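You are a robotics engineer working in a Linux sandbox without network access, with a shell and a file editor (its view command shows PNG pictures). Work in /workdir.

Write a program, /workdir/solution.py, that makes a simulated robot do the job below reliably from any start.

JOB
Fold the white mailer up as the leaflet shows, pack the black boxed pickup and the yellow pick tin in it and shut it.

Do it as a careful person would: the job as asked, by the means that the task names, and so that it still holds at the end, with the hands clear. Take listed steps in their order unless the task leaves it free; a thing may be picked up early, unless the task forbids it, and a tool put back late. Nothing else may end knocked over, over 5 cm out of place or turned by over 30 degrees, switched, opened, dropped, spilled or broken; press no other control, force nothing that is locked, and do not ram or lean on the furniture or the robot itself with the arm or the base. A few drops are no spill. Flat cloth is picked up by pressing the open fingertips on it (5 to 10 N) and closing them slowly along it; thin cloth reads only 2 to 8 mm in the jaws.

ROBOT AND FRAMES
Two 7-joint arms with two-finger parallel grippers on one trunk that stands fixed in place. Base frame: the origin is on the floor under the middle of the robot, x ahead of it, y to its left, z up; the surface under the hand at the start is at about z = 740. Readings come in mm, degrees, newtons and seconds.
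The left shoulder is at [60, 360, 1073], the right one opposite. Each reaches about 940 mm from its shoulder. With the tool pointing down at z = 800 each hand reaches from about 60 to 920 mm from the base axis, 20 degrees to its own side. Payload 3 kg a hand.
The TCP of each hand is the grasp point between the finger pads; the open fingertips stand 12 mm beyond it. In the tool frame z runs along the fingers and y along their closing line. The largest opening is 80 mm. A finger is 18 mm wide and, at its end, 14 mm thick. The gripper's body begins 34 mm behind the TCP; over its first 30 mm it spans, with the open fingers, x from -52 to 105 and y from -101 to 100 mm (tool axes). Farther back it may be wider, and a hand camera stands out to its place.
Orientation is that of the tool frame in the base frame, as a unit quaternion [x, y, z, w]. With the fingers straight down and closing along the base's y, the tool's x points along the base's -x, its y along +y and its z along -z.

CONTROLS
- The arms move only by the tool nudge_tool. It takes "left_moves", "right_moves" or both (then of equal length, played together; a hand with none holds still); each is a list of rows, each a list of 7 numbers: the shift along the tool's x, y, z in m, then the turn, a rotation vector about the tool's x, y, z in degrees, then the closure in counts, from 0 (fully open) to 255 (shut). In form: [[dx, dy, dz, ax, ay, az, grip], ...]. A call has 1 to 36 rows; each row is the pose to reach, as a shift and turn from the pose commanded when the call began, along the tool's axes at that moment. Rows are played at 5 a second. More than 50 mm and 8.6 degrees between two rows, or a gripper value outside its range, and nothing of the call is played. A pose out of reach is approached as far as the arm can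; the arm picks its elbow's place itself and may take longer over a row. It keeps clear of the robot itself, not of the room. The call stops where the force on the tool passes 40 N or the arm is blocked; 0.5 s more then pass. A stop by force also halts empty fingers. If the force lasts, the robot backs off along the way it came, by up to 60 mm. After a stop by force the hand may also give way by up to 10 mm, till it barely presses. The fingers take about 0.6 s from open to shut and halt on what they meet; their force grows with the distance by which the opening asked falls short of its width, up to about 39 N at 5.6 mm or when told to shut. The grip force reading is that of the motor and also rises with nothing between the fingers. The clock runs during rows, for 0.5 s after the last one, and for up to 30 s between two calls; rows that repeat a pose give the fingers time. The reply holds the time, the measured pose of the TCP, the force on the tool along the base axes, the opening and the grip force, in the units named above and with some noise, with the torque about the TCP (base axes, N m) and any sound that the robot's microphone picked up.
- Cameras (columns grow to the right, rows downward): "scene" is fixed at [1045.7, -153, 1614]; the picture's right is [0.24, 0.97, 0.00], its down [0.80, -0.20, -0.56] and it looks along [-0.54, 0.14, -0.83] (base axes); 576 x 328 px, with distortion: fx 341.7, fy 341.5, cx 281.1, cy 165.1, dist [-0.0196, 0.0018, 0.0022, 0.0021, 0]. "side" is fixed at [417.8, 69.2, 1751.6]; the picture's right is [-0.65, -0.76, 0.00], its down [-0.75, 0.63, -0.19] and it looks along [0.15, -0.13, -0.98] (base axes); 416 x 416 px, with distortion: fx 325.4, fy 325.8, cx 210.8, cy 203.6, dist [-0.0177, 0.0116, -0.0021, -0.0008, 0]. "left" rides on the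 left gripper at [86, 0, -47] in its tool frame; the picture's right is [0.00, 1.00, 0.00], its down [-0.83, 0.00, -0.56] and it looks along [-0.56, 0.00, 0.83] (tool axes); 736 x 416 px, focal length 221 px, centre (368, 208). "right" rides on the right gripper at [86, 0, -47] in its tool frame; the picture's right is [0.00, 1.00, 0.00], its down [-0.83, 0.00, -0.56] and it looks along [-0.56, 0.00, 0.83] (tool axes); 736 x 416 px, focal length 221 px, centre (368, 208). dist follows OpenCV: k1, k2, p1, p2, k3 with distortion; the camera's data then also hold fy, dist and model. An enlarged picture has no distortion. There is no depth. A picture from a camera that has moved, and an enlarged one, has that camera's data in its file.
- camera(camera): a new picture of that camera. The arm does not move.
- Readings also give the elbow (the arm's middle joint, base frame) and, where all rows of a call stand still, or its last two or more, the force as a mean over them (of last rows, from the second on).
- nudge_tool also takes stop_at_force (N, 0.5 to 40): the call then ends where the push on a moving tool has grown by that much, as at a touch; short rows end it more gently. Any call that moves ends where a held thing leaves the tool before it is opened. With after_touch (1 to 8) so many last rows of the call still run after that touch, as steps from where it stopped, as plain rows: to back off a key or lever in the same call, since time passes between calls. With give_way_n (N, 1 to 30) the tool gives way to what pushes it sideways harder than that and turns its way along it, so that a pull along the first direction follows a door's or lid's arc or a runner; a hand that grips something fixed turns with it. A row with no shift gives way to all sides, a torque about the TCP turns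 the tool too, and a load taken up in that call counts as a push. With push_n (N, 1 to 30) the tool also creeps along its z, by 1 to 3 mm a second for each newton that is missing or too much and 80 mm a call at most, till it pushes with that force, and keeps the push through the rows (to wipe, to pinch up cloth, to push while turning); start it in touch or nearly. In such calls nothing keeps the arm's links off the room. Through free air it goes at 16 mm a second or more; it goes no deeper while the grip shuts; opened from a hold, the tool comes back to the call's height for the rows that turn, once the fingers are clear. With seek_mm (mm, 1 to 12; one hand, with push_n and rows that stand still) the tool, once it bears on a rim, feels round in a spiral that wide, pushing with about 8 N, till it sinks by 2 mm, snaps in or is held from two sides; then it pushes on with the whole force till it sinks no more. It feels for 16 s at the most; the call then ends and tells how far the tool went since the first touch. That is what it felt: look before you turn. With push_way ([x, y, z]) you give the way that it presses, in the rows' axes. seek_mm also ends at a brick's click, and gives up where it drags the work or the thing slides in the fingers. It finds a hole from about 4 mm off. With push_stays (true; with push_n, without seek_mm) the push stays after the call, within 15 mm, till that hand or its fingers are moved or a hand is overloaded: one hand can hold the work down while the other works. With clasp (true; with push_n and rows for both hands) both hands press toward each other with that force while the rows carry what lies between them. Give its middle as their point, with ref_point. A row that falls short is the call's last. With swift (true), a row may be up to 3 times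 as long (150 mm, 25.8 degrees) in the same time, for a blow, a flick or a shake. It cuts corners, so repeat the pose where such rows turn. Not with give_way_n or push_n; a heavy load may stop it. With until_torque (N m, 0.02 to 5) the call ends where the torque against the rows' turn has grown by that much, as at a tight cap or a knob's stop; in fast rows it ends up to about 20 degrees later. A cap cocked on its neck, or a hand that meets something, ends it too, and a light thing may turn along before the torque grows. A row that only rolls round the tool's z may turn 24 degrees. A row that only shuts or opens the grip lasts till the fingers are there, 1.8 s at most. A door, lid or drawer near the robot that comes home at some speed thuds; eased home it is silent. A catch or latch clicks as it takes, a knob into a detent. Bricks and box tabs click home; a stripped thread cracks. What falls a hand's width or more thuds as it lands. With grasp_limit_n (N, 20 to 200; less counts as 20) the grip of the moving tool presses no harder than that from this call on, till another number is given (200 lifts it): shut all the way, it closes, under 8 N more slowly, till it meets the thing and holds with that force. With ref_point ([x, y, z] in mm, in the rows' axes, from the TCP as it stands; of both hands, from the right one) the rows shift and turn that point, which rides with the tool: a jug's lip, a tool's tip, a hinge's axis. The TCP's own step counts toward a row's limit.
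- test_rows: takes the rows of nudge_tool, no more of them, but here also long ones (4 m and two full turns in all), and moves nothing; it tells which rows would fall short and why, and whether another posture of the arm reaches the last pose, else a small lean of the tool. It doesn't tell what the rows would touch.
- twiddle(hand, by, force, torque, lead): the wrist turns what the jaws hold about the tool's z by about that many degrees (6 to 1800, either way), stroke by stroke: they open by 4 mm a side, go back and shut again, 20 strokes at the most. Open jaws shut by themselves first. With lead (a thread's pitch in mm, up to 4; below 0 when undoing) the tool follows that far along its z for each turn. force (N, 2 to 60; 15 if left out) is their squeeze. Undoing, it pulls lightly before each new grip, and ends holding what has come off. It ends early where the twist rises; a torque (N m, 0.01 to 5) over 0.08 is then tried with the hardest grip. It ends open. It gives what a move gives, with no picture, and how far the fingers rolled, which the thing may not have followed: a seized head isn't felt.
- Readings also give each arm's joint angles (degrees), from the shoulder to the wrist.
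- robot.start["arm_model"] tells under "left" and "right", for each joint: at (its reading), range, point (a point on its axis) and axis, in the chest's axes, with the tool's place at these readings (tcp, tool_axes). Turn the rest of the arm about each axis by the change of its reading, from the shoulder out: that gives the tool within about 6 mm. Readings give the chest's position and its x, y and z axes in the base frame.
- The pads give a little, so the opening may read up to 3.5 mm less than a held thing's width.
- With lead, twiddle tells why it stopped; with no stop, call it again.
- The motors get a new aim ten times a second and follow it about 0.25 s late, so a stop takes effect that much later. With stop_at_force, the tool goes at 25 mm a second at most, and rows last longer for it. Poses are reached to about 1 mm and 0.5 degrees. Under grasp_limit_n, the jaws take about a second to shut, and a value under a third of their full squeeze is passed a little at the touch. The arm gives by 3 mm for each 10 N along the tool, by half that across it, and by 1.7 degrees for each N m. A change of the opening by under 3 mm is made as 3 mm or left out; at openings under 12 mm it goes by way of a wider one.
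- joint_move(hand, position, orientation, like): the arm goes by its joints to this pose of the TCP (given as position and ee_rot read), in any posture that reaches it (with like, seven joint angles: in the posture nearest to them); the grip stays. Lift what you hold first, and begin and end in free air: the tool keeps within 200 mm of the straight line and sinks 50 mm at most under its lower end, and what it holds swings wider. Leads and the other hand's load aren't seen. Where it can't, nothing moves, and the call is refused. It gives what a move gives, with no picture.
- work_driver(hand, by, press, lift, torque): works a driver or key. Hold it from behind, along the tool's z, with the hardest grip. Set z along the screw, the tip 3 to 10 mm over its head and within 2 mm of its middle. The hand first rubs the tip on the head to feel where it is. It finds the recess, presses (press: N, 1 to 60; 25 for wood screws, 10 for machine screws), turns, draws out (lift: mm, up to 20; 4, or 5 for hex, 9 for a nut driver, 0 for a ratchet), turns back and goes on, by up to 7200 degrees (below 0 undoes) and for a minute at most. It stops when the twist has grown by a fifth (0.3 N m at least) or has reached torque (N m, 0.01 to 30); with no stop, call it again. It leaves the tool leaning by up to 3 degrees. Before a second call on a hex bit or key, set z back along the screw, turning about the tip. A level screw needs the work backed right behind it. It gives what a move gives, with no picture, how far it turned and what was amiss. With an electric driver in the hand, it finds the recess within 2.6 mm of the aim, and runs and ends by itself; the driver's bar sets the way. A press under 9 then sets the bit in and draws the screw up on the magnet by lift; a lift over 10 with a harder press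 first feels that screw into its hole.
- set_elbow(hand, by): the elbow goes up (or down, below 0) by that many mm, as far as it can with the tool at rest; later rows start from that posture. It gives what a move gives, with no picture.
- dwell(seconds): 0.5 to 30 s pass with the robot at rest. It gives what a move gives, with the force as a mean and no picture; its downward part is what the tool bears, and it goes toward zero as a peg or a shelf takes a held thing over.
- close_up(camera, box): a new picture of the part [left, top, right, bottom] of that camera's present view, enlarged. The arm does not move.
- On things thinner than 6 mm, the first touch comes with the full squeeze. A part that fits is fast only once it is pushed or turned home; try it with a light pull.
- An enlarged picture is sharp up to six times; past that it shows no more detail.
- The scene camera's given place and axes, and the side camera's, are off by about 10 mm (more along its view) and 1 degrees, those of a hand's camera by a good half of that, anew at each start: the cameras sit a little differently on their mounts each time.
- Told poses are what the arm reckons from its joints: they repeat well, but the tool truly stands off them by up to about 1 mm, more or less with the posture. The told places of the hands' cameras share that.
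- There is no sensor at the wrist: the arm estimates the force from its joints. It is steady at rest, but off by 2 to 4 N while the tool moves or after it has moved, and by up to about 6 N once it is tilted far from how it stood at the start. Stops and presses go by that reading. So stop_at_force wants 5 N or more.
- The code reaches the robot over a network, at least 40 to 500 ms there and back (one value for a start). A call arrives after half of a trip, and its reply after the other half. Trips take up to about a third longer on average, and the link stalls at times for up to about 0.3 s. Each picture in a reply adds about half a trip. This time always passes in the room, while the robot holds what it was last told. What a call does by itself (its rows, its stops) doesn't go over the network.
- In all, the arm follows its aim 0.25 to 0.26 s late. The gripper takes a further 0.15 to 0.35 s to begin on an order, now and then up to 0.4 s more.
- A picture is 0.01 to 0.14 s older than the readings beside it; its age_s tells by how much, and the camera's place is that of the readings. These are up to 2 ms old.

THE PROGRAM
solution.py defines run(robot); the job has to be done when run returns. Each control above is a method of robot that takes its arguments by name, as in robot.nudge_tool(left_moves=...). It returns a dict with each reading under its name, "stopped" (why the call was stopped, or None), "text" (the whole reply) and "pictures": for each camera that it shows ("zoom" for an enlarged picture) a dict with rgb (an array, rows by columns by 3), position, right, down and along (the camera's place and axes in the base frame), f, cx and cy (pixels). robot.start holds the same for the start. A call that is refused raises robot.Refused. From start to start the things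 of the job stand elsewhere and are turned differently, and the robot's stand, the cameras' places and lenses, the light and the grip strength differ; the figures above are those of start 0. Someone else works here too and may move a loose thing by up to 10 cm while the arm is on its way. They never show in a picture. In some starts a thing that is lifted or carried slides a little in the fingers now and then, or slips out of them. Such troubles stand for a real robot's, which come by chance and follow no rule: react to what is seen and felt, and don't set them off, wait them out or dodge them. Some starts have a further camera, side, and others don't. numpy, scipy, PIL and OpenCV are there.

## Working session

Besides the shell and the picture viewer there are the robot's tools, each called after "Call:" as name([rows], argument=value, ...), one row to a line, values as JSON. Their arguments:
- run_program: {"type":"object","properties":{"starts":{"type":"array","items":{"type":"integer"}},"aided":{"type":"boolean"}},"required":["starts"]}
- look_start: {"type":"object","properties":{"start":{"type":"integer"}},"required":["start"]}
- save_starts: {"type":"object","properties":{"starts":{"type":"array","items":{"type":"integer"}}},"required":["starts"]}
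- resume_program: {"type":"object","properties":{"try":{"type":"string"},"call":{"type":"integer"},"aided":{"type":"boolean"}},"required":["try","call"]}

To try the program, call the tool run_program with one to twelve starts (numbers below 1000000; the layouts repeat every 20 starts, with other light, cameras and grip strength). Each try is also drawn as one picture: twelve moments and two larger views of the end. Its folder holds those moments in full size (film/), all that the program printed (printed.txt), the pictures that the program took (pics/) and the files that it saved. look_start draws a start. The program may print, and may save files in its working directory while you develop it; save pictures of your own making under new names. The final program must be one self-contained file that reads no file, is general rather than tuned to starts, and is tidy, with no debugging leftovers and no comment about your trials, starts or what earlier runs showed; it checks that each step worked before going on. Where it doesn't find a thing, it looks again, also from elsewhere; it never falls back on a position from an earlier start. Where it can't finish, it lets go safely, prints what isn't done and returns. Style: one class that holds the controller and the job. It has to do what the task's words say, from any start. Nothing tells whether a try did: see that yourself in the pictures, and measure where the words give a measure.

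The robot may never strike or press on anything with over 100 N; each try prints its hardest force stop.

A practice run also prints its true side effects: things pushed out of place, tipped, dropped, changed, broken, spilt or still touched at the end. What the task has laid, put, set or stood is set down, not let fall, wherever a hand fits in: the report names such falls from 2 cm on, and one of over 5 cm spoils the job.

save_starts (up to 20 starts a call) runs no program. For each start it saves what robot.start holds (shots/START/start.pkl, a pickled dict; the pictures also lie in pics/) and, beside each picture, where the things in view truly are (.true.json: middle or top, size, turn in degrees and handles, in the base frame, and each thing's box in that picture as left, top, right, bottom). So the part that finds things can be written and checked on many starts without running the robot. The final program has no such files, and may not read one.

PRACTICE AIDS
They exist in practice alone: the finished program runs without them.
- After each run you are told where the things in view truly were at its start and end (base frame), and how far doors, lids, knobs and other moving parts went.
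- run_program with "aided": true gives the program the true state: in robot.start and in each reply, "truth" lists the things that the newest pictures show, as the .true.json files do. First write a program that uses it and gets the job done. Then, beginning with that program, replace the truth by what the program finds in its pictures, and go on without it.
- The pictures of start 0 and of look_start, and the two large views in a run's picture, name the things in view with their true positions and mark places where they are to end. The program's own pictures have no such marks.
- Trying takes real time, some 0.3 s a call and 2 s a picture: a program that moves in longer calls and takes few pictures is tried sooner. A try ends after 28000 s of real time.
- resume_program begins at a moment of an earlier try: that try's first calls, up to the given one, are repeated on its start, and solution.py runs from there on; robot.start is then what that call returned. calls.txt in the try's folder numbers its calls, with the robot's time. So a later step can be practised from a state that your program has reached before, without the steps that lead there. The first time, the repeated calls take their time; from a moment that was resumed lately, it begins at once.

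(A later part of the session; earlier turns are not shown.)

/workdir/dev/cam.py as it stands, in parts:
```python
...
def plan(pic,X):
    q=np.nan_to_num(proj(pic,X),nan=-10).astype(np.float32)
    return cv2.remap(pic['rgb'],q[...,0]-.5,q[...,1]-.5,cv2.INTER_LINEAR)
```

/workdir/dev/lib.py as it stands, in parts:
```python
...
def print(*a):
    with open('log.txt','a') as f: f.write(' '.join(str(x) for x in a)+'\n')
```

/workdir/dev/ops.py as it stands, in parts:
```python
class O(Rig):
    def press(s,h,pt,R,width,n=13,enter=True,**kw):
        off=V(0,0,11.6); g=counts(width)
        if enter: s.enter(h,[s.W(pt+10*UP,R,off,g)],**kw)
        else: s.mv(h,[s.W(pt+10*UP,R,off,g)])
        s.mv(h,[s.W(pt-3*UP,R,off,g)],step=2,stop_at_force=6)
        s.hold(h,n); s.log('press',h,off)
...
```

```bash
cd /workdir && cat dev/ops.py && cat dev/mk.sh dev/pr.sh && sed -n '/^def run/,$p' solution.py
```

```text
class O(Rig):
    def press(s,h,pt,R,width,n=13,enter=True,**kw):
        off=V(0,0,11.6); g=counts(width)
        if enter: s.enter(h,[s.W(pt+10*UP,R,off,g)],**kw)
        else: s.mv(h,[s.W(pt+10*UP,R,off,g)])
        s.mv(h,[s.W(pt-3*UP,R,off,g)],step=2,stop_at_force=6)
        s.hold(h,n); s.log('press',h,off)
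    def curl(s,h,o,e,L,x,turn):
        "one finger holds the card behind the crease at o, the other raises the flap of length L"
        R0=aim(x); sg=np.sign(R0[:,1]@e); W0=L+12; off=lambda w:V(0,-sg*(w/2+13.5),11.6)
        T=lambda pt,phi,w,g=None:s.W(pt,lean(-e,phi)@R0,off(w),counts(g or w))
        def lg(t): s.log(t+' w=%.1f g=%.0f'%(s.last[h+'_width'],s.last[h+'_grip_force']),h,off(s.last[h+'_width']))
        P=o-22.5*e+TH*UP
        s.enter(h,[T(P+10*UP,-1.7,W0),T(P,turn,W0)])
        s.mv(h,[T(P-3*UP,-1.7,W0)],step=2,stop_at_force=6)
        P[2]=s.loc(h,off(W0))[2]-4.5; W1=W0-10; W2=W1-3.5; P1=P+5*e; P2=P1+1.75*e
        s.mv(h,[T(P,-1.7,W0)]*3+[T(P,-1.7,W0,W1)]*5,step=2); lg('close')
        s.mv(h,[T(P1,2,W1)]*2+[T(P1,2,W1,W2)]*5,astep=2); lg('more')
        s.mv(h,[T(P2-1.5*UP,15,W2),T(P2-1.5*UP,turn,W2),T(P2-1.5*UP,turn,W2)],astep=2.5); lg('turn')
        s.mv(h,[T(P2,turn*.5,W2),T(P2+7*UP,turn*.45,W2)]+[T(P2+7*UP,turn*.45,W2,W2+10)]*4,step=2.5,astep=3); lg('free')
        s.park(h)
    def liftpose(s,n,R0,pt,yaw=0,roll=0):
        off=corner(R0,-n); half=13.5 if abs(off[0])>1 else 8.7
        return s.W(pt+n*half*sin(abs(yaw))+UP*half*sin(abs(roll)),rot(UP,yaw)@rot(-n,roll)@R0,off,255)
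    def lift(s,h,Q,n,R0,sg,then,cycles=3,push=2,**kw):
        "walk the edge at Q (outward normal n) up the side of the shut fingers"
        off=corner(R0,-n); half=13.5 if abs(off[0])>1 else 8.7
        T=lambda pt,yaw=0,roll=0:s.liftpose(n,R0,pt,yaw*sg,roll*sg)
        roll=np.degrees(np.arcsin(2.4/half))
        s.enter(h,[T(Q-10*n+12*UP),T(Q,7,-roll),T(Q,-7,-roll),*then],**kw)
        s.mv(h,[T(Q-10*n-2*UP)],step=2,stop_at_force=6); w0=s.loc(h,off)[2]-TH+0.9
        s.mv(h,[T(Q-10*n+(w0+6)*UP),T(Q+5*n+(w0+6)*UP,7),T(Q+5*n+w0*UP,7)],step=5)
        s.mv(h,[T(Q-6*n+w0*UP,7)],step=1,stop_at_force=5)
        d=(s.loc(h,off)-Q)@n-half*sin(7)
        if DRY: d=0; w0=1
        Q=Q+d*n; s.log('w0 %.1f edge %.1f'%(w0,d),h,off)
        P=Q-push*n+w0*UP
        s.mv(h,[T(P,7),T(P,7)]); s.log('in',h,off)
        for i in range(cycles):
            s.mv(h,[T(P,7,-roll)]*2+[T(P,0,-roll),T(P,-7,-roll),T(P,-7,-roll),T(P,-7,0),T(P,-7,0),T(P,0),T(P,7),T(P,7)],astep=3.6); s.log('walk',h,off)
        return Q,w0
    def arc(s,Q,n,o,e,R0,a,over,tilt=0,push=0,yaw=0,w0=0):
        "finger against the flap (crease through o, direction e, edge point Q) standing at angle a"
        M=rot(cross(e,UP),a); hinge=o+UP*TH/2; E=hinge+M@(Q-hinge); d=M@e
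        R=lean(n,tilt)@R0; off=corner(R0,-n); half=13.5 if abs(off[0])>1 else 8.7
        f=-R[:,2]; inward=I(a,[15,60],[1,0])*(M@n)-I(a,[15,60],[0,1])*(M@UP)
        pt=E-over*(f if a<90-tilt else d)-push*unit(inward)+w0*UP+n*half*sin(abs(yaw))
        return s.W(pt,rot(UP,yaw)@R,off,255)
    def sweep(s,h,f,stops,a0,L,off):
        for a in stops:
            s.mv(h,[f(x) for x in np.linspace(a0,a,int(abs(a-a0)*np.pi/180*L/(3 if a0<20 else 8))+2)[1:]]+[f(a)]*2); a0=a
            s.log('arc%d'%a,h,off)
    def expect(s,**a):
        if DRY: s.angle.update(a)
    def b1(b,g,Q=None,w0=1):
        n=unit(V(17*g,49)); Q=V(95*g,203.9) if Q is None else Q
        return lambda a:b.arc(Q,n,V(0,54),V(0,1),aim(-n),a,10,0,I(a,[15,40],[2,1]),g*7,w0)
    def b2(b,g):
        n=V(0,1); o=V(0,54); R0=aim(-n); Q=V(-10*g,270)
        return lambda a:b.arc(Q,n,o,n,R0,a,I(a,[10,100,140],[20,20,24]),I(a,[100,140],[0,10]),I(a,[10,30],[-4,0]))
    def f2(b,g):
        n=V(0,-1); o=V(0,-54); R0=aim(V(g,0)); Q=V(-66*g,-112.5)
        return lambda a:b.arc(Q,n,o,n,R0,a,I(a,[12,30,70,110,165],[11,12,9,11,12]),I(a,[20,45,90,130],[0,15,5,18]),I(a,[12,30],[-4,2]),0,1)
    def back1(b,hh):
        h=OTHER[hh]; g=SIDE[h]
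        b.press(hh,V(-10*g,-2,TH),aim(V(-g,0)),70,partner=[[b.b1(g)(a) for a in(0,20,44)]])
        n=unit(V(17*g,49)); o=V(0,54); R0=aim(-n); off=corner(R0,-n)
        Q,w0=b.lift(h,V(95*g,203.9),n,R0,g,[b.b1(g)(a) for a in(20,44)])
        b.sweep(h,b.b1(g,Q,w0),[8,15,30,46],4,150,off)
        f=lambda a:b.arc(Q,n,o,V(0,1),R0,a,10,0,-I(a,[10,44],[8,0]),0,w0)
        b.sweep(h,f,[10],46,150,off); b.expect(BW=17)
        b.park(h,away=V(25*g,10))
    def side_hold(b,hh):
        g=SIDE[hh]; b.park(hh); f=b.b2(-g); b.setbox()
        b.press(hh,V(188*g,0,TH),aim(V(g,0)),68,n=15,partner=[[f(a) for a in(12,60,100,145)],[b.f2(-g)(a) for a in(12,90,140)]])
    def back2(b,hh):
        h=OTHER[hh]; g=SIDE[h]; off=corner(aim(V(0,-1)),V(0,-1)); f=b.b2(g)
        b.enter(h,[f(a) for a in(12,60,100,145)])
        b.sweep(h,f,[45,90,120,140,148],12,110,off)
        b.sweep(h,f,[110,62],145,60,off); b.expect(BW=70)
        b.park(h,away=V(0,10,30))
    def front2(b,hh):
        h=OTHER[hh]; g=SIDE[h]; n=V(0,-1); off=corner(aim(V(g,0)),-n); f=b.f2(g)
        b.enter(h,[f(a) for a in(12,90,140)])
        b.sweep(h,f,[30,48,90,130,50],12,58,off)
        b.sweep(h,f,[130],50,58,off); b.take(b.r.dwell(seconds=10)); b.sweep(h,f,[50],130,58,off)
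        b.sweep(h,f,[140,50,148,50],50,58,off); b.expect(FW=75)
        b.park(h,away=V(0,-10))
#!/bin/bash
cd /workdir; cat dev/lib.py dev/ops.py - > solution.py; python3 -m py_compile solution.py
#!/bin/bash
# usage: pr.sh [n runs] [width]
for d in $(ls -d /workdir/runs/* | tail -${1:-1}); do echo "== $d"; cut -c1-${2:-200} $d/log.txt; done
def run(robot):
    b=O(robot); b.setbox(); b.home(); hh='left'
    b.curl('right',V(30,-54),V(0,-1),58.5,V(1,0),27); b.expect(FW=15); b.setbox()
    for f in(b.back1,b.side_hold,b.back2,b.front2): print('#',f.__name__); f(hh)
    b.park(hh)
    for h in H: g=SIDE[h]; b.setbox(); b.curl(h,V(147.3*g,0),V(g,0),63.4,V(0,-1),33)
```

Call:
run_program(starts=[8], aided=true)

```text
start 8: the program crashed; ended at 14 s after 6 calls; force stops 1, the hardest at 53 N; side effects: mailer is still touched; picture: runs/053_start8/film.png
truly, at the start (base frame, mm): white mailer middle [393.0, -78.0, 741.0], turned -94.0 degrees; black boxed pickup middle [467.0, 215.0, 749.0], turned 5.0 degrees; white mailer inside top [397.0, -78.0, 743.0], turned -94.0 degrees; yellow pick tin middle [498.0, -447.0, 748.0], turned -68.0 degrees; white mailer left back ear middle [482.0, 25.0, 741.0], turned to 0.0 degrees (shut 90.0, open 0.0); white mailer left inner wall middle [405.0, 105.0, 741.0], turned to 0.0 degrees (shut 90.0, open 0.0); white mailer right inner wall middle [380.0, -261.0, 741.0], turned to 0.0 degrees (shut 90.0, open 0.0); white mailer left wall top middle [403.0, 73.0, 741.0], turned to 0.0 degrees (shut 90.0, open 0.0); white mailer right back ear middle [467.0, -192.0, 741.0], turned to 0.0 degrees (shut 90.0, open 0.0); white mailer left lid wing middle [565.0, 9.0, 741.0], turned to 0.0 degrees (shut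 90.0, open 0.0); white mailer left outer wall middle [401.0, 40.0, 741.0], turned to -0.0 degrees (shut 90.0, open 0.0); white mailer right wall top middle [382.0, -229.0, 741.0], turned to 0.0 degrees (shut 90.0, open 0.0); white mailer right lid wing middle [552.0, -188.0, 741.0], turned to 0.0 degrees (shut 90.0, open 0.0); white mailer right outer wall middle [385.0, -196.0, 741.0], turned to -0.0 degrees (shut 90.0, open 0.0); white mailer left front ear middle [318.0, 36.0, 741.0], turned to -0.0 degrees (shut 90.0, open 0.0); white mailer back wall middle [476.0, -84.0, 741.0], turned to -0.0 degrees (shut 90.0, open 0.0)
truly, at the end (base frame, mm): white mailer middle [397.0, -79.0, 742.0], turned -94.0 degrees; black boxed pickup middle [467.0, 215.0, 749.0], turned 5.0 degrees; white mailer inside top [401.0, -79.0, 743.0], turned -94.0 degrees; yellow pick tin middle [498.0, -447.0, 748.0], turned -68.0 degrees; white mailer front wall middle [314.0, -73.0, 742.0], turned to 0.5 degrees (shut 90.0, open 0.0); white mailer right front ear middle [308.0, -182.0, 742.0], turned to 0.0 degrees (shut 90.0, open 0.0); white mailer right outer wall middle [390.0, -196.0, 742.0], turned to 0.3 degrees (shut 90.0, open 0.0); white mailer left front ear middle [322.0, 35.0, 742.0], turned to 0.0 degrees (shut 90.0, open 0.0); white mailer right wall top middle [387.0, -229.0, 742.0], turned to -0.0 degrees (shut 90.0, open 0.0); white mailer left outer wall middle [405.0, 39.0, 742.0], turned to 0.0 degrees (shut 90.0, open 0.0); white mailer back wall middle [481.0, -84.0, 742.0], turned to -0.0 degrees (shut 90.0, open 0.0); white mailer right inner wall middle [385.0, -261.0, 742.0], turned to -0.0 degrees (shut 90.0, open 0.0); white mailer right back ear middle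 [472.0, -192.0, 742.0], turned to 0.0 degrees (shut 90.0, open 0.0); white mailer left wall top middle [407.0, 72.0, 742.0], turned to -0.0 degrees (shut 90.0, open 0.0); white mailer left inner wall middle [409.0, 104.0, 742.0], turned to -0.0 degrees (shut 90.0, open 0.0); white mailer left back ear middle [486.0, 25.0, 742.0], turned to 0.0 degrees (shut 90.0, open 0.0)
truly, parts that move: white mailer left back ear turns from 90 (shut) to 0 (open) degrees: 0 at the start, 0 to 0 on the way, 0 at the end; white mailer left inner wall turns from 90 (shut) to 0 (open) degrees: 0 at the start, 0 to 0 on the way, -0 at the end; white mailer right inner wall turns from 90 (shut) to 0 (open) degrees: 0 at the start, 0 to 0 on the way, -0 at the end; white mailer left wall top turns from 90 (shut) to 0 (open) degrees: 0 at the start, 0 to 0 on the way, -0 at the end; white mailer right back ear turns from 90 (shut) to 0 (open) degrees: 0 at the start, 0 to 0 on the way, 0 at the end; white mailer left lid wing turns from 90 (shut) to 0 (open) degrees: 0 at the start, 0 to 0 on the way, 0 at the end; white mailer left outer wall turns from 90 (shut) to 0 (open) degrees: -0 at the start, -0 to -0 on the way, 0 at the end; white mailer right wall top turns from 90 (shut) to 0 (open) degrees: 0 at the start, 0 to 0 on the way, -0 at the end
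Traceback (most recent call last):
  File "solution.py", line 372, in run
    b.curl('right',V(30,-54),V(0,-1),58.5,V(1,0),27); b.expect(FW=15); b.setbox()
    ~~~~~~^^^^^^^^^^^^^^^^^^^^^^^^^^^^^^^^^^^^^^^^^^
  File "solution.py", line 298, in curl
    s.mv(h,[T(P,-1.7,W0)]*3+[T(P,-1.7,W0,W1)]*5,step=2); lg('close')
    ~~~~^^^^^^^^^^^^^^^^^^^^^^^^^^^^^^^^^^^^^^^^^^^^^^^
  File "solution.py", line 205, in mv
    def mv(s,h,way,**kw): return s.play(**{h:way},**kw)
                                 ~~~~~~^^^^^^^^^^^^^^^^
  File "solution.py", line 201, in play
    if not kw.get('stop_at_force'): raise RuntimeError('stop')
                                    ^^^^^^^^^^^^^^^^^^^^^^^^^^
RuntimeError: stop
```

```bash
cd /workdir && sh dev/pr.sh 1 200; cat runs/053_start8/calls.txt; ls runs/053_start8; for r in 050 051 052; do cat runs/${r}_*/log.txt | cut -c1-200; done
```

```text
== /workdir/runs/053_start8
enter right mark 45 slack 22 sw 24
  jm dev 50 low 816 [ -3.  11.   0. 141.  -0.  28.  -2.] [-72.  29.  65. 139. -47.  36. -55.]
STOP stopped in row 6 (right hand): the force on the tool passed its limit at 53 N (the readings are from after the
1 2.3 s nudge_tool
2 3.9 s nudge_tool
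3 6.8 s joint_move
4 10.4 s nudge_tool
5 12.4 s nudge_tool
6 14.4 s nudge_tool
calls.txt
film
film.png
log.txt
pics
printed.txt
solution.py
# [ 30. -54.   0.]
enter right mark 45 slack 21 sw 24
  jm dev 50 low 817 [ -3.  11.   0. 141.  -0.  28.  -2.] [-71.  28.  65. 139. -47.  36. -55.]
down w=69.9 g=0 [ 30.2 -32.3   3.5] F [ 1.8 -1.2  9.8]  | H [ 2. -1. -2.] | d [0. 0. 1.] -94.0 
close w=63.7 g=2 [ 30.1 -35.4   3.6] F [ 2.4 -1.1 10.1]  | H [ 2. -1. -2.] | d [-0.  1.  1.] -94.0 
turn5 w=62.7 g=0 [ 29.9 -35.2   2.7] F [ 2.3  0.5 14.2] FW=0.8 | H [ 1. -1. -2.] | d [-0.  1.  1.] -94.0 
turn10 w=62.4 g=0 [ 29.8 -35.3   2.2] F [ 3.6  1.  14.9] FW=0.8 | H [ 1. -1. -2.] | d [-0.  1.  1.] -94.0 
turn18 w=62.1 g=0 [ 29.7 -35.2   2.1] F [ 1.8 -0.9 14.8] FW=0.8 | H [ 1. -1. -1.] | d [-0.  1.  1.] -94.0 
more w=57.7 g=0 [ 29.9 -36.    2.7] F [ 3.4 -0.9 11.2] FW=0.8 | H [ 1. -2. -1.] | d [0. 0. 1.] -94.0 
more w=53.8 g=0 [ 29.8 -36.3   2.5] F [ 2.9 -3.4 11.8] FW=0.8 | H [ 1. -1. -1.] | d [0. 0. 1.] -94.0 
free w=66.6 g=0 [ 29.5 -31.1   3.4] F [ 1.4 -0.4  5.6] FW=0.8 | H [ 2. -2. -1.] | d [-0.  5.  1.] -94.0 
# [147.3   0.    0. ]
enter right mark 44 slack 19 sw 28
down w=75.7 g=0 [125.7  -0.2   3.6] F [ 1.  -0.9 11.7] FW=0.8 | H [-1. -0. -0.] | d [0. 0. 1.] -94.0 
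close w=68.9 g=4 [128.9  -0.2   3.6] F [ 1.9 -0.9 12.4] FW=0.8 | H [-1. -0. -0.] | d [1. 0. 2.] -94.0 
turn5 w=68.6 g=3 [128.9  -0.4   2.6] F [ 3.7 -2.3 15.7] FW=0.8 RIW=3.6 RWT=3.7 | H [-0. -1.  1.] | d [1. 0. 2.] -94.0 
turn10 w=68.1 g=2 [128.9  -0.4   2.4] F [ 0.4 -3.3 13.4] FW=0.8 RIW=7.1 RWT=7.5 | H [-1. -0.  1.] | d [1. 0. 1.] -94.0 
turn18 w=67.1 g=0 [128.8  -0.5   2. ] F [ 2.2 -3.7 14.7] FW=0.8 RIW=12 RWT=13 | H [-1. -0.  1.] | d [1. 0. 1.] -94.0 
more w=65.8 g=8 [129.    0.1   2.6] F [ 3.7 -4.1 12.9] FW=0.8 RIW=14 RWT=13 | H [-1. -0.  1.] | d [0. 0. 1.] -94.0 
more w=58.8 g=0 [130.   -0.2   2.4] F [ 2.7 -3.1 12. ] FW=0.8 | H [-0.  0.  1.] | d [-11.   1.   2.] -95.0 
free w=71.8 g=0 [123.4   0.3   3.6] F [-1.6 -0.2  1.7] FW=0.8 | H [-1.  0.  1.] | d [-17.   3.   2.] -95.0 
# [-147.3    0.     0. ]
enter left mark 45 slack 31 sw 19
down w=74.9 g=0 [-126.     0.5    3.9] F [-2.9 -0.9 13.2] FW=0.8 | H [-0. -2.  1.] | d [0. 0. 1.] -95.0 
close w=69.4 g=4 [-128.9    0.7    3.9] F [-3.3 -1.6 13.5] FW=0.8 | H [-0. -2.  1.] | d [-1. -0.  1.] -95.0 
turn5 w=69.2 g=3 [-128.6    0.5    3. ] F [-4.5 -2.5 13.7] FW=0.8 LIW=3.6 LWT=3.8 | H [-1. -2.  1.] | d [-1. -0.  1.] -95.0 
turn10 w=68.6 g=2 [-128.8    0.8    2.2] F [-6.7 -0.5 14. ] FW=0.8 LIW=7.0 LWT=7.3 | H [-1. -2.  1.] | d [-1. -0.  1.] -95.0 
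turn18 w=67.9 g=0 [-128.4    0.7    2.1] F [-3.2 -1.  16.5] FW=0.8 LIW=12 LWT=13 | H [-0. -2.  1.] | d [0. 0. 1.] -95.0 
more w=66.0 g=9 [-129.2    1.     3. ] F [-4.3  1.1 11.1] FW=0.8 LIW=14 LWT=12 | H [-1. -2.  1.] | d [0. 0. 1.] -95.0 
more w=58.8 g=0 [-130.3    0.3    2.8] F [-3.2 -2.5 12.5] FW=0.7 LIW=1.0 | H [-1. -2.  1.] | d [24.  3.  2.] -93.0 
free w=71.8 g=0 [-124.    -0.6    3.4] F [ 0.5 -0.3 -0.4] FW=0.7 | H [-1. -2.  1.] | d [31.  1.  2.] -94.0 
# [-77.4 175.    0. ]
enter left mark 45 slack 50 sw 20
down w=60.3 g=0 [-55.9 175.1   4. ] F [-1.2 -3.1 11.3] FW=0.7 | H [-1. -0.  1.] | d [0. 0. 2.] -94.0 
close w=55.4 g=7 [-58.2 175.7   3.7] F [-2.5 -1.7 14.4] FW=0.7 | H [-1. -0.  1.] | d [-1.  1.  2.] -94.0 
turn5 w=55.4 g=6 [-57.9 175.9   3. ] F [-1.3 -3.7 11.6] FW=0.7 LLW=7.5 | H [-1. -1.  1.] | d [-1.  1.  2.] -94.0 
turn10 w=55.1 g=5 [-57.5 176.2   2. ] F [-2.5 -4.6 14. ] FW=0.7 LLW=14 | H [-1. -1.  1.] | d [-1.  1.  2.] -94.0 
turn18 w=52.5 g=0 [-57.5 176.4   2.4] F [-0.9 -1.4 14.4] FW=0.7 LLW=5.1 | H [-1. -1.  1.] | d [-1.  1.  2.] -94.0 
more w=48.9 g=0 [-58.3 176.4   2.7] F [-2.6 -0.5 11. ] FW=0.7 LLW=5.1 | H [-1. -1.  1.] | d [-1.  1.  2.] -94.0 
more w=43.9 g=0 [-59.1 176.4   2.8] F [-3.3 -0.4 12. ] FW=0.7 LLW=5.1 | H [-1. -1.  1.] | d [-2.  1.  2.] -94.0 
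free w=56.4 g=0 [-54.8 177.2   3.5] F [-1.4  2.2  5. ] FW=0.7 LLW=5.1 | H [-1. -1.  1.] | d [2. 2. 2.] -94.0 
# [ 30. -54.   0.]
enter right mark 45 slack 42 sw 19
close w=61.4 g=6 [ 29.2 -36.1   3.6] F [ 2.1 -1.6 12.3]  | H [-1. -1. -2.] | d [0. 2. 1.] -86.0 
turn10 w=60.8 g=3 [ 29.2 -36.1   2.1] F [ 2.  -3.2 16.6] FW=12 | H [-1. -0. -2.] | d [0. 2. 1.] -86.0 
turn19 w=59.0 g=0 [ 29.3 -36.2   1.9] F [ 2.9 -1.2 16.2]  | H [-1.  0. -1.] | d [0. 2. 1.] -86.0 
back w=59.8 g=0 [ 29.2 -36.2   2.4] F [3.  1.8 9.1]  | H [-1. -1. -0.] | d [0. 2. 1.] -86.0 
free w=69.9 g=0 [ 30.1 -31.8   3.4] F [ 0.9  0.7 -0.3]  | H [-0. -1. -1.] | d [1. 2. 2.] -86.0 
close w=61.6 g=7 [ 29.  -35.8   3.6] F [ 2.9 -0.4 13.7]  | H [-1. -1. -2.] | d [-1.  2.  2.] -86.0 
turn10 w=61.1 g=4 [ 29.2 -35.8   1.7] F [ 4.7 -2.2 14.9] FW=12 | H [-0. -1. -1.] | d [-1.  2.  1.] -86.0 
turn19 w=59.0 g=0 [ 29.2 -35.9   2. ] F [ 3. -0. 15.]  | H [ 1. -0. -1.] | d [-1.  2.  1.] -86.0 
back w=59.8 g=0 [ 29.2 -36.1   2.4] F [2.3 1.1 8.7]  | H [ 1. -1. -1.] | d [-1.  2.  1.] -86.0 
free w=70.7 g=0 [ 29.7 -32.1   3.5] F [ 0.6  0.6 -0.1]  | H [ 1. -1. -1.] | d [-1.  2.  2.] -86.0 
# [147.3   0.    0. ]
enter right mark 45 slack 35 sw 21
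close w=65.8 g=4 [129.    0.3   3.8] F [ 0.9 -1.8 13.3]  | H [-2. -1. -1.] | d [-3.  0.  2.] -86.0 
turn10 w=65.5 g=3 [128.9   0.3   1.8] F [ 5.  -2.4 16.2] RIW=6.2 RWT=6.5 | H [-2. -1. -0.] | d [-3.  0.  2.] -86.0 
turn19 w=63.7 g=0 [128.9   0.9   1.9] F [ 3.1 -2.1 15.9]  | H [-1. -1. -1.] | d [-3.  0.  1.] -86.0 
back w=64.7 g=0 [128.9   0.4   2.6] F [0.2 1.7 8.9]  | H [-1. -2. -1.] | d [-3.  0.  1.] -86.0 
free w=75.7 g=0 [124.7  -0.    3.9] F [0.7 1.1 0.1]  | H [-1. -2. -1.] | d [-2.  0.  2.] -86.0 
close w=66.6 g=8 [129.8   0.8   3.8] F [ 4.6  1.1 12.4]  | H [-1. -2. -1.] | d [-1.  0.  2.] -86.0 
turn10 w=66.0 g=6 [129.8   0.9   2.2] F [ 8.7 -2.6 17.7] RIW=6.5 RWT=6.2 | H [-1. -2. -0.] | d [-1.  0.  1.] -86.0 
turn19 w=65.0 g=2 [129.4   1.    1.9] F [ 5.8 -3.4 16.8] RIW=13 RWT=13 | H [-1. -2. -0.] | d [-1.  1.  1.] -86.0 
back w=65.8 g=6 [129.2   1.1   2.7] F [2.5 1.5 9.5] RIW=5.6 RWT=5.4 | H [-1. -2. -0.] | d [-2.  1.  1.] -86.0 
free w=75.4 g=0 [125.5   0.3   4.4] F [ 2.  -0.1 -0.7] RIW=0.8 RWT=0.7 | H [-1. -1. -1.] | d [-3.  1.  2.] -86.0 
# [-147.3    0.     0. ]
enter left mark 45 slack 19 sw 17
close w=64.7 g=2 [-129.6   -0.7    3.3] F [ 0.  -3.9 14.7] RIW=0.8 RWT=0.7 | H [ 1.  2. -1.] | d [ 3. -0.  2.] -86.0 
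turn10 w=64.2 g=2 [-129.8   -0.5    1.7] F [-0.6 -7.5 16.5] LIW=5.7 LWT=6.3 RIW=0.8 RWT=0.7 | H [ 1.  3. -1.] | d [ 3. -0.  2.] -86.0 
turn19 w=63.2 g=0 [-129.7   -0.3    1.6] F [-2.2 -6.1 16.3] RIW=0.8 RWT=0.7 | H [ 1.  2. -1.] | d [ 3. -0.  2.] -86.0 
back w=64.0 g=0 [-129.5   -0.     2.4] F [ 0.1 -2.6 10.1] RIW=0.8 RWT=0.7 | H [ 1.  3. -0.] | d [3. 1. 1.] -86.0 
free w=74.9 g=0 [-125.4    0.3    4.6] F [ 0.  -0.9 -0.3] RIW=0.8 RWT=0.7 | H [ 1.  3. -0.] | d [2. 1. 2.] -86.0 
close w=66.3 g=5 [-129.2   -0.3    3.6] F [-3.1 -2.2 16.7] RIW=0.8 RWT=0.7 | H [ 1.  2. -0.] | d [ 2. -0.  2.] -86.0 
turn10 w=65.8 g=3 [-129.5   -0.3    1.8] F [-3.3 -4.4 15.8] LIW=6.3 LWT=6.4 RIW=0.8 RWT=0.7 | H [ 2.  2. -0.] | d [ 2. -0.  2.] -86.0 
turn19 w=64.7 g=0 [-129.6   -0.     1.4] F [-5.6 -4.8 17.3] LIW=13 LWT=13 RIW=0.8 RWT=0.7 | H [ 2.  2. -0.] | d [ 2. -0.  2.] -87.0 
back w=65.8 g=4 [-129.1   -0.     2.5] F [-1.1 -1.9  9.8] LIW=5.4 LWT=5.6 RIW=0.8 RWT=0.7 | H [ 2.  3. -0.] | d [ 2. -0.  2.] -86.0 
free w=75.9 g=0 [-125.4   -0.2    4.4] F [-0.3 -0.8  0.5] LIW=0.8 LWT=0.6 RIW=0.8 RWT=0.7 | H [2. 3. 0.] | d [ 2. -0.  2.] -86.0 
# [  0. 217.   0.]
enter left mark 45 slack 49 sw 21
close w=54.6 g=2 [ -0.  200.4   3.3] F [-2.9 -2.7 12.9] LIW=0.8 LWT=0.6 RIW=0.8 RWT=0.7 | H [2. 1. 0.] | d [-0. -2.  2.] -86.0 
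turn10 w=54.3 g=0 [ -0.  200.2   1.5] F [-3.3 -2.5 16.2] LIW=0.8 LWT=0.6 RIW=0.8 RWT=0.7 | H [2. 1. 0.] | d [-0. -2.  2.] -86.0 
turn19 w=53.8 g=0 [ -0.2 200.3   1.7] F [-2.5 -3.  14.6] LIW=0.8 LWT=0.6 RIW=0.8 RWT=0.7 | H [2. 1. 0.] | d [-0. -2.  2.] -86.0 
back w=54.3 g=0 [  0.2 200.3   2. ] F [-4.4 -2.2 11.7] LIW=0.8 LWT=0.6 RIW=0.8 RWT=0.7 | H [2. 0. 1.] | d [-0. -2.  2.] -86.0 
free w=65.0 g=0 [  0.3 194.9   2.8] F [-0.3  0.3  3.4] LIW=0.8 LWT=0.6 RIW=0.8 RWT=0.7 | H [2. 1. 1.] | d [ 1. -4.  2.] -86.0 
close w=54.6 g=2 [  0.5 200.    3.1] F [-2.3 -4.6 12.7] LIW=0.8 LWT=0.6 RIW=0.8 RWT=0.7 TF=0.6 | H [3. 1. 0.] | d [-0. -2.  2.] -86.0 
turn10 w=54.3 g=1 [  0.3 200.    1.4] F [-2.6 -5.1 14.1] LIW=0.8 LWT=0.6 RIW=0.8 RWT=0.7 TF=0.6 | H [3. 1. 0.] | d [-0. -2.  2.] -86.0 
turn19 w=53.6 g=0 [  0.3 200.2   1.5] F [-1.7 -3.1 16.5] LIW=0.8 LWT=0.6 RIW=0.8 RWT=0.7 TF=0.6 | H [3. 1. 0.] | d [-0. -2.  2.] -86.0 
back w=53.8 g=0 [  0.4 200.3   1.9] F [ 1.  -3.5 11.9] LIW=0.8 LWT=0.6 RIW=0.8 RWT=0.7 TF=0.6 | H [2. 1. 0.] | d [-0. -2.  2.] -86.0 
free w=65.0 g=0 [ -0.3 194.5   3. ] F [-0.2 -1.   2.6] LIW=0.8 LWT=0.6 RIW=0.8 RWT=0.7 TF=0.6 | H [ 2.  1. -0.] | d [-0. -4.  2.] -86.0 
# [ 30. -54.   0.]
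(13, -1.7, 11, 0, 4)
enter right mark 45 slack 42 sw 19
close w=60.8 g=4 [ 29.1 -35.5   3.6] F [ 2.2 -1.7 11.9]  | H [-1. -1. -2.] | d [0. 3. 1.] -86.0 
turn w=59.0 g=0 [ 29.1 -35.5   1.4] F [ 1.7  2.4 19.7]  | H [-1. -1. -1.] | d [0. 3. 1.] -86.0 
free w=74.6 g=0 [ 29.9 -30.    3.6] F [0.7 1.5 1.5]  | H [-1. -1. -1.] | d [0. 4. 1.] -86.0 
(18, -1.2, 13, 0, 4)
close w=59.8 g=9 [ 28.6 -36.7   3.7] F [ 5.3 -1.5 16.7]  | H [-1.  0.  1.] | d [-1.  3.  1.] -86.0 
STOP stopped in row 3 (right hand): the force on the tool passed its limit at 40 N (the readings are from after the
# [147.3   0.    0. ]
(18, -1.2, 13, 0, 4)
enter right mark 45 slack 35 sw 17
close w=64.7 g=10 [130.    0.6   3.4] F [ 5.  -1.6 17.5] FW=0.6 RIW=-0.5 RWT=0.6 | H [-1. -1.  0.] | d [-3.  0.  2.] -86.0 
turn w=63.7 g=7 [129.4   0.8   1.1] F [ 6.1 -6.3 26.1] FW=0.6 RIW=12 RWT=11 | H [-1. -2.  1.] | d [-3.  0.  1.] -86.0 
free w=79.3 g=0 [124.3   1.3   3. ] F [3.2 0.1 4.4] FW=0.6 RIW=0.6 | H [-1. -1.  1.] | d [-11.   2.   1.] -86.0 
(18, -1.2, 13, 0, 4)
close w=65.5 g=10 [129.5  -0.7   3.4] F [ 4.5 -1.1 17.8] FW=0.6 RWT=0.8 | H [-1. -1.  1.] | d [-3.  0.  1.] -86.0 
turn w=64.2 g=6 [128.6  -0.1   1.1] F [ 7.1 -4.  29.4] FW=0.6 RIW=13 RWT=12 | H [-1. -1.  1.] | d [-3.  1.  1.] -86.0 
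free w=79.0 g=0 [123.4  -0.3   3.2] F [2.3 1.6 5.4] FW=0.6 RIW=0.5 | H [-1. -1.  0.] | d [-10.   3.   1.] -87.0 
# [-147.3    0.     0. ]
(16, -1.7, 10, 3.5, 3)
enter left mark 45 slack 20 sw 19
  jm dev 54 low 818 [ -2.  13.  -1. 138.   1.  29.  -4.] [-69.  31.  60. 133. -42.  39.  25.]
close w=67.1 g=8 [-129.8    0.3    3.5] F [-5.1 -2.6 18.3] FW=0.6 RIW=0.5 | H [ 2.  1. -1.] | d [0. 1. 1.] -87.0 
more w=66.0 g=14 [-130.3    0.5    2.9] F [-6.4 -3.5 15.2] FW=0.6 LIW=2.0 LWT=1.8 RIW=0.5 | H [ 2.  1. -1.] | d [1. 1. 1.] -87.0 
turn w=64.7 g=9 [-130.6    0.6    1.4] F [-7.1 -6.4 24.8] FW=0.6 LIW=13 LWT=11 RIW=0.5 | H [ 2.  1. -1.] | d [1. 1. 1.] -87.0 
free w=79.3 g=0 [-123.5   -0.2    3.6] F [-0.7 -0.9  1. ] FW=0.6 RIW=0.5 | H [ 2.  1. -0.] | d [3. 1. 2.] -87.0 
(16, -1.7, 10, 3.5, 3)
close w=67.1 g=8 [-129.4    0.6    3.7] F [-5.4 -2.3 14.9] FW=0.5 RIW=0.5 | H [ 2.  1. -1.] | d [-0. -1.  1.] -87.0 
more w=65.8 g=14 [-130.5    0.9    2.9] F [-6.7 -2.6 15.6] FW=0.5 LIW=2.1 LWT=1.9 RIW=0.5 | H [ 2.  1. -1.] | d [ 1. -1.  1.] -87.0 
turn w=64.5 g=9 [-129.9    0.8    1.1] F [-5.9 -2.7 24.7] FW=0.5 LIW=13 LWT=11 RIW=0.5 | H [ 2.  1. -1.] | d [ 1. -0.  2.] -87.0 
free w=79.8 g=0 [-122.9   -0.1    3.6] F [-0.8 -1.1 -0.1] FW=0.5 RIW=0.5 | H [ 2.  1. -1.] | d [ 3. -1.  2.] -87.0 
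# [  0. 217.   0.]
(18, -1.2, 13, 0, 4)
enter left mark 45 slack 48 sw 21
close w=53.0 g=6 [  0.2 201.4   3. ] F [-3.8 -4.8 17.6] RIW=0.5 | H [ 1. -0.  0.] | d [-0. -2.  2.] -87.0 
turn w=51.2 g=0 [  0.1 201.5   0.7] F [-4.1 -2.4 21.1] RIW=0.5 TF=1.1 | H [ 2. -0.  0.] | d [ 1. -2.  2.] -87.0 
free w=68.1 g=0 [  0.4 195.7   2.4] F [-1.5  2.   7.7] RIW=0.5 TF=1.1 | H [ 2. -0.  0.] | d [ 1. -7.  2.] -87.0 
(16, -1.7, 10, 3.5, 3)
close w=56.4 g=5 [  0.7 196.8   3.2] F [-3.6 -5.6 18.1] RIW=0.5 TF=0.6 | H [ 1. -0.  0.] | d [-0. -3.  2.] -88.0 
more w=54.6 g=11 [  0.7 198.6   2.5] F [-0.5 -3.9 16.5] RIW=0.5 TF=5.2 | H [ 1. -0.  0.] | d [-0. -3.  2.] -87.0 
turn w=53.6 g=7 [  0.8 198.8   1. ] F [-2.1 -2.1 19.6] RIW=0.5 TF=24 | H [1. 1. 0.] | d [-0. -2.  2.] -87.0 
free w=68.4 g=0 [ -0.1 193.1   2.6] F [1.6 1.  5.7] RIW=0.5 TF=8.6 | H [2. 0. 0.] | d [-0. -8.  2.] -87.0 
```

View /workdir/runs/053_start8/film.png

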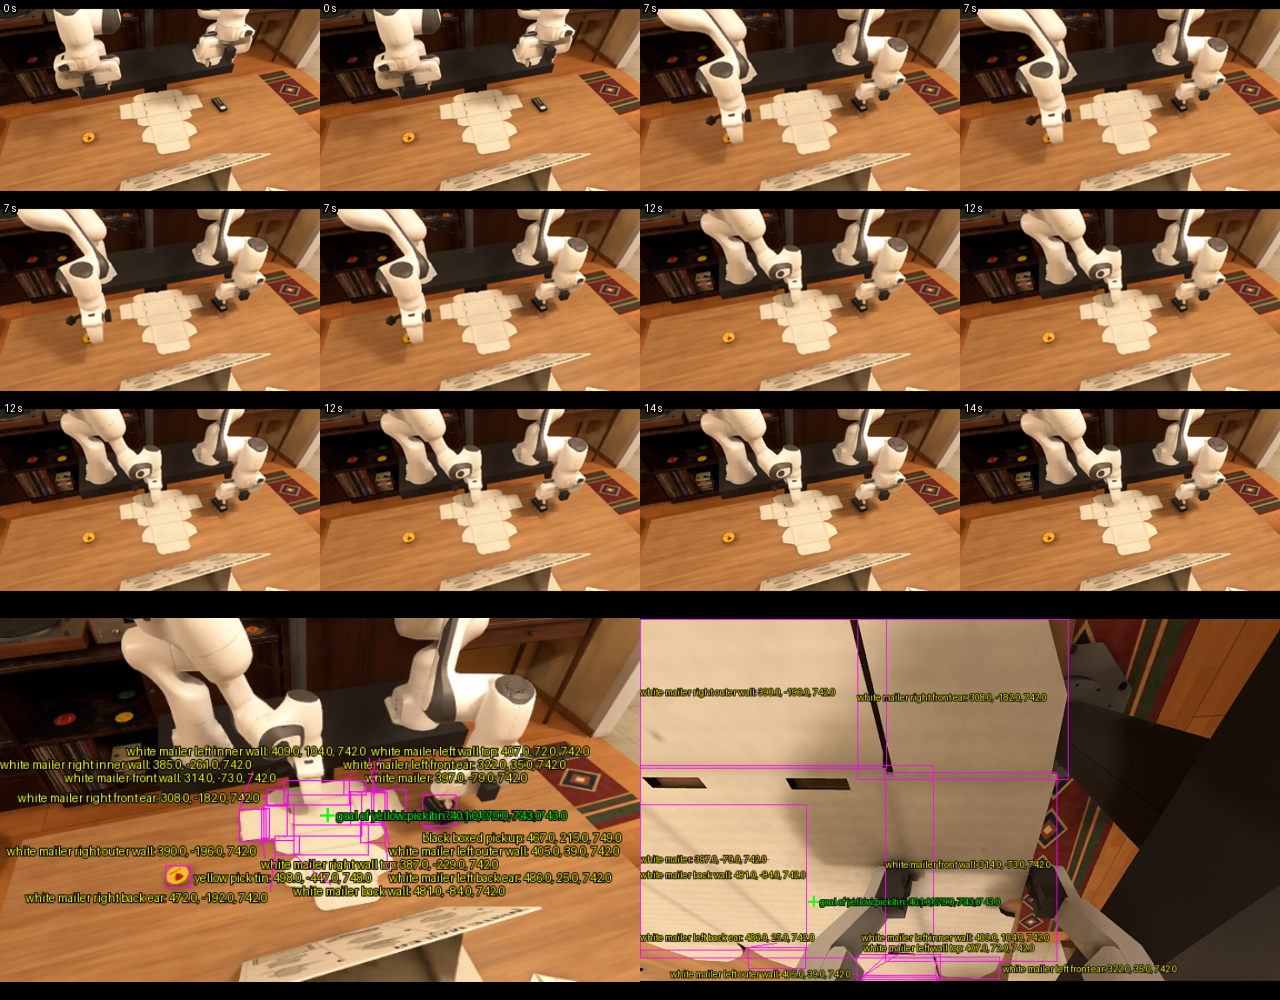

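```bash
cd /workdir
cat dev/cam.py; ls shots/12 shots/12/pics; python3 - <<'E'
import pickle,numpy as np,cv2,json,sys
sys.path.insert(0,'dev')
from cam import *
ims=[]
for s in (12,18,19,10,3,14):
    st=pickle.load(open(f'shots/{s}/start.pkl','rb'))
    print(s,list(st['pictures']))
E
```

```text
import numpy as np,cv2
def proj(pic,X):
    d=X-pic['position']; z=d@pic['along']; z=np.where(z>1,z,np.nan)
    x=(d@pic['right'])/z; y=(d@pic['down'])/z
    if 'dist' in pic:
        k1,k2,p1,p2,k3=pic['dist']; r=np.minimum(x*x+y*y,4); g=1+k1*r+k2*r*r+k3*r**3
        x,y=x*g+2*p1*x*y+p2*(r+2*x*x),y*g+p1*(r+2*y*y)+2*p2*x*y
    return np.stack([pic['cx']+pic['f']*x,pic['cy']+pic.get('fy',pic['f'])*y],-1)
def plan(pic,X):
    q=np.nan_to_num(proj(pic,X),nan=-10).astype(np.float32)
    return cv2.remap(pic['rgb'],q[...,0]-.5,q[...,1]-.5,cv2.INTER_LINEAR)
shots/12:
pics
start.pkl

shots/12/pics:
000_left.json
000_left.png
000_left.true.json
000_right.json
000_right.png
000_right.true.json
000_scene.json
000_scene.png
000_scene.true.json
000_side.json
000_side.png
000_side.true.json
12 ['scene', 'right', 'left', 'side']
18 ['scene', 'right', 'left', 'side']
19 ['scene', 'right', 'left', 'side']
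10 ['scene', 'right', 'left', 'side']
3 ['scene', 'right', 'left', 'side']
14 ['scene', 'right', 'left', 'side']
```

```bash
cd /workdir && python3 - <<'E'
import pickle,numpy as np,cv2,json,sys
sys.path.insert(0,'dev')
from cam import *
ims=[]
xs=np.arange(900,40,-2.6); ys=np.arange(560,-600,-2.6)
X=np.stack([*np.meshgrid(xs,ys,indexing='ij'),np.full((len(xs),len(ys)),740.)],-1)
for s in (12,18,19,10,3,14,4,5,15):
    st=pickle.load(open(f'shots/{s}/start.pkl','rb'))
    im=plan(st['pictures']['scene'],X)[:,:,::-1].copy()
    for x in range(100,900,100): 
        r=int((900-x)/2.6); cv2.line(im,(0,r),(12,r),(0,255,0),1); cv2.putText(im,str(x),(14,r+4),0,0.35,(0,255,0))
    cv2.putText(im,str(s),(400,20),0,0.7,(0,0,255),2); ims.append(im)
cv2.imwrite('/tmp/p.png',np.vstack([np.hstack(ims[i:i+3]) for i in(0,3,6)]))
E
```

```text
(no output)
```

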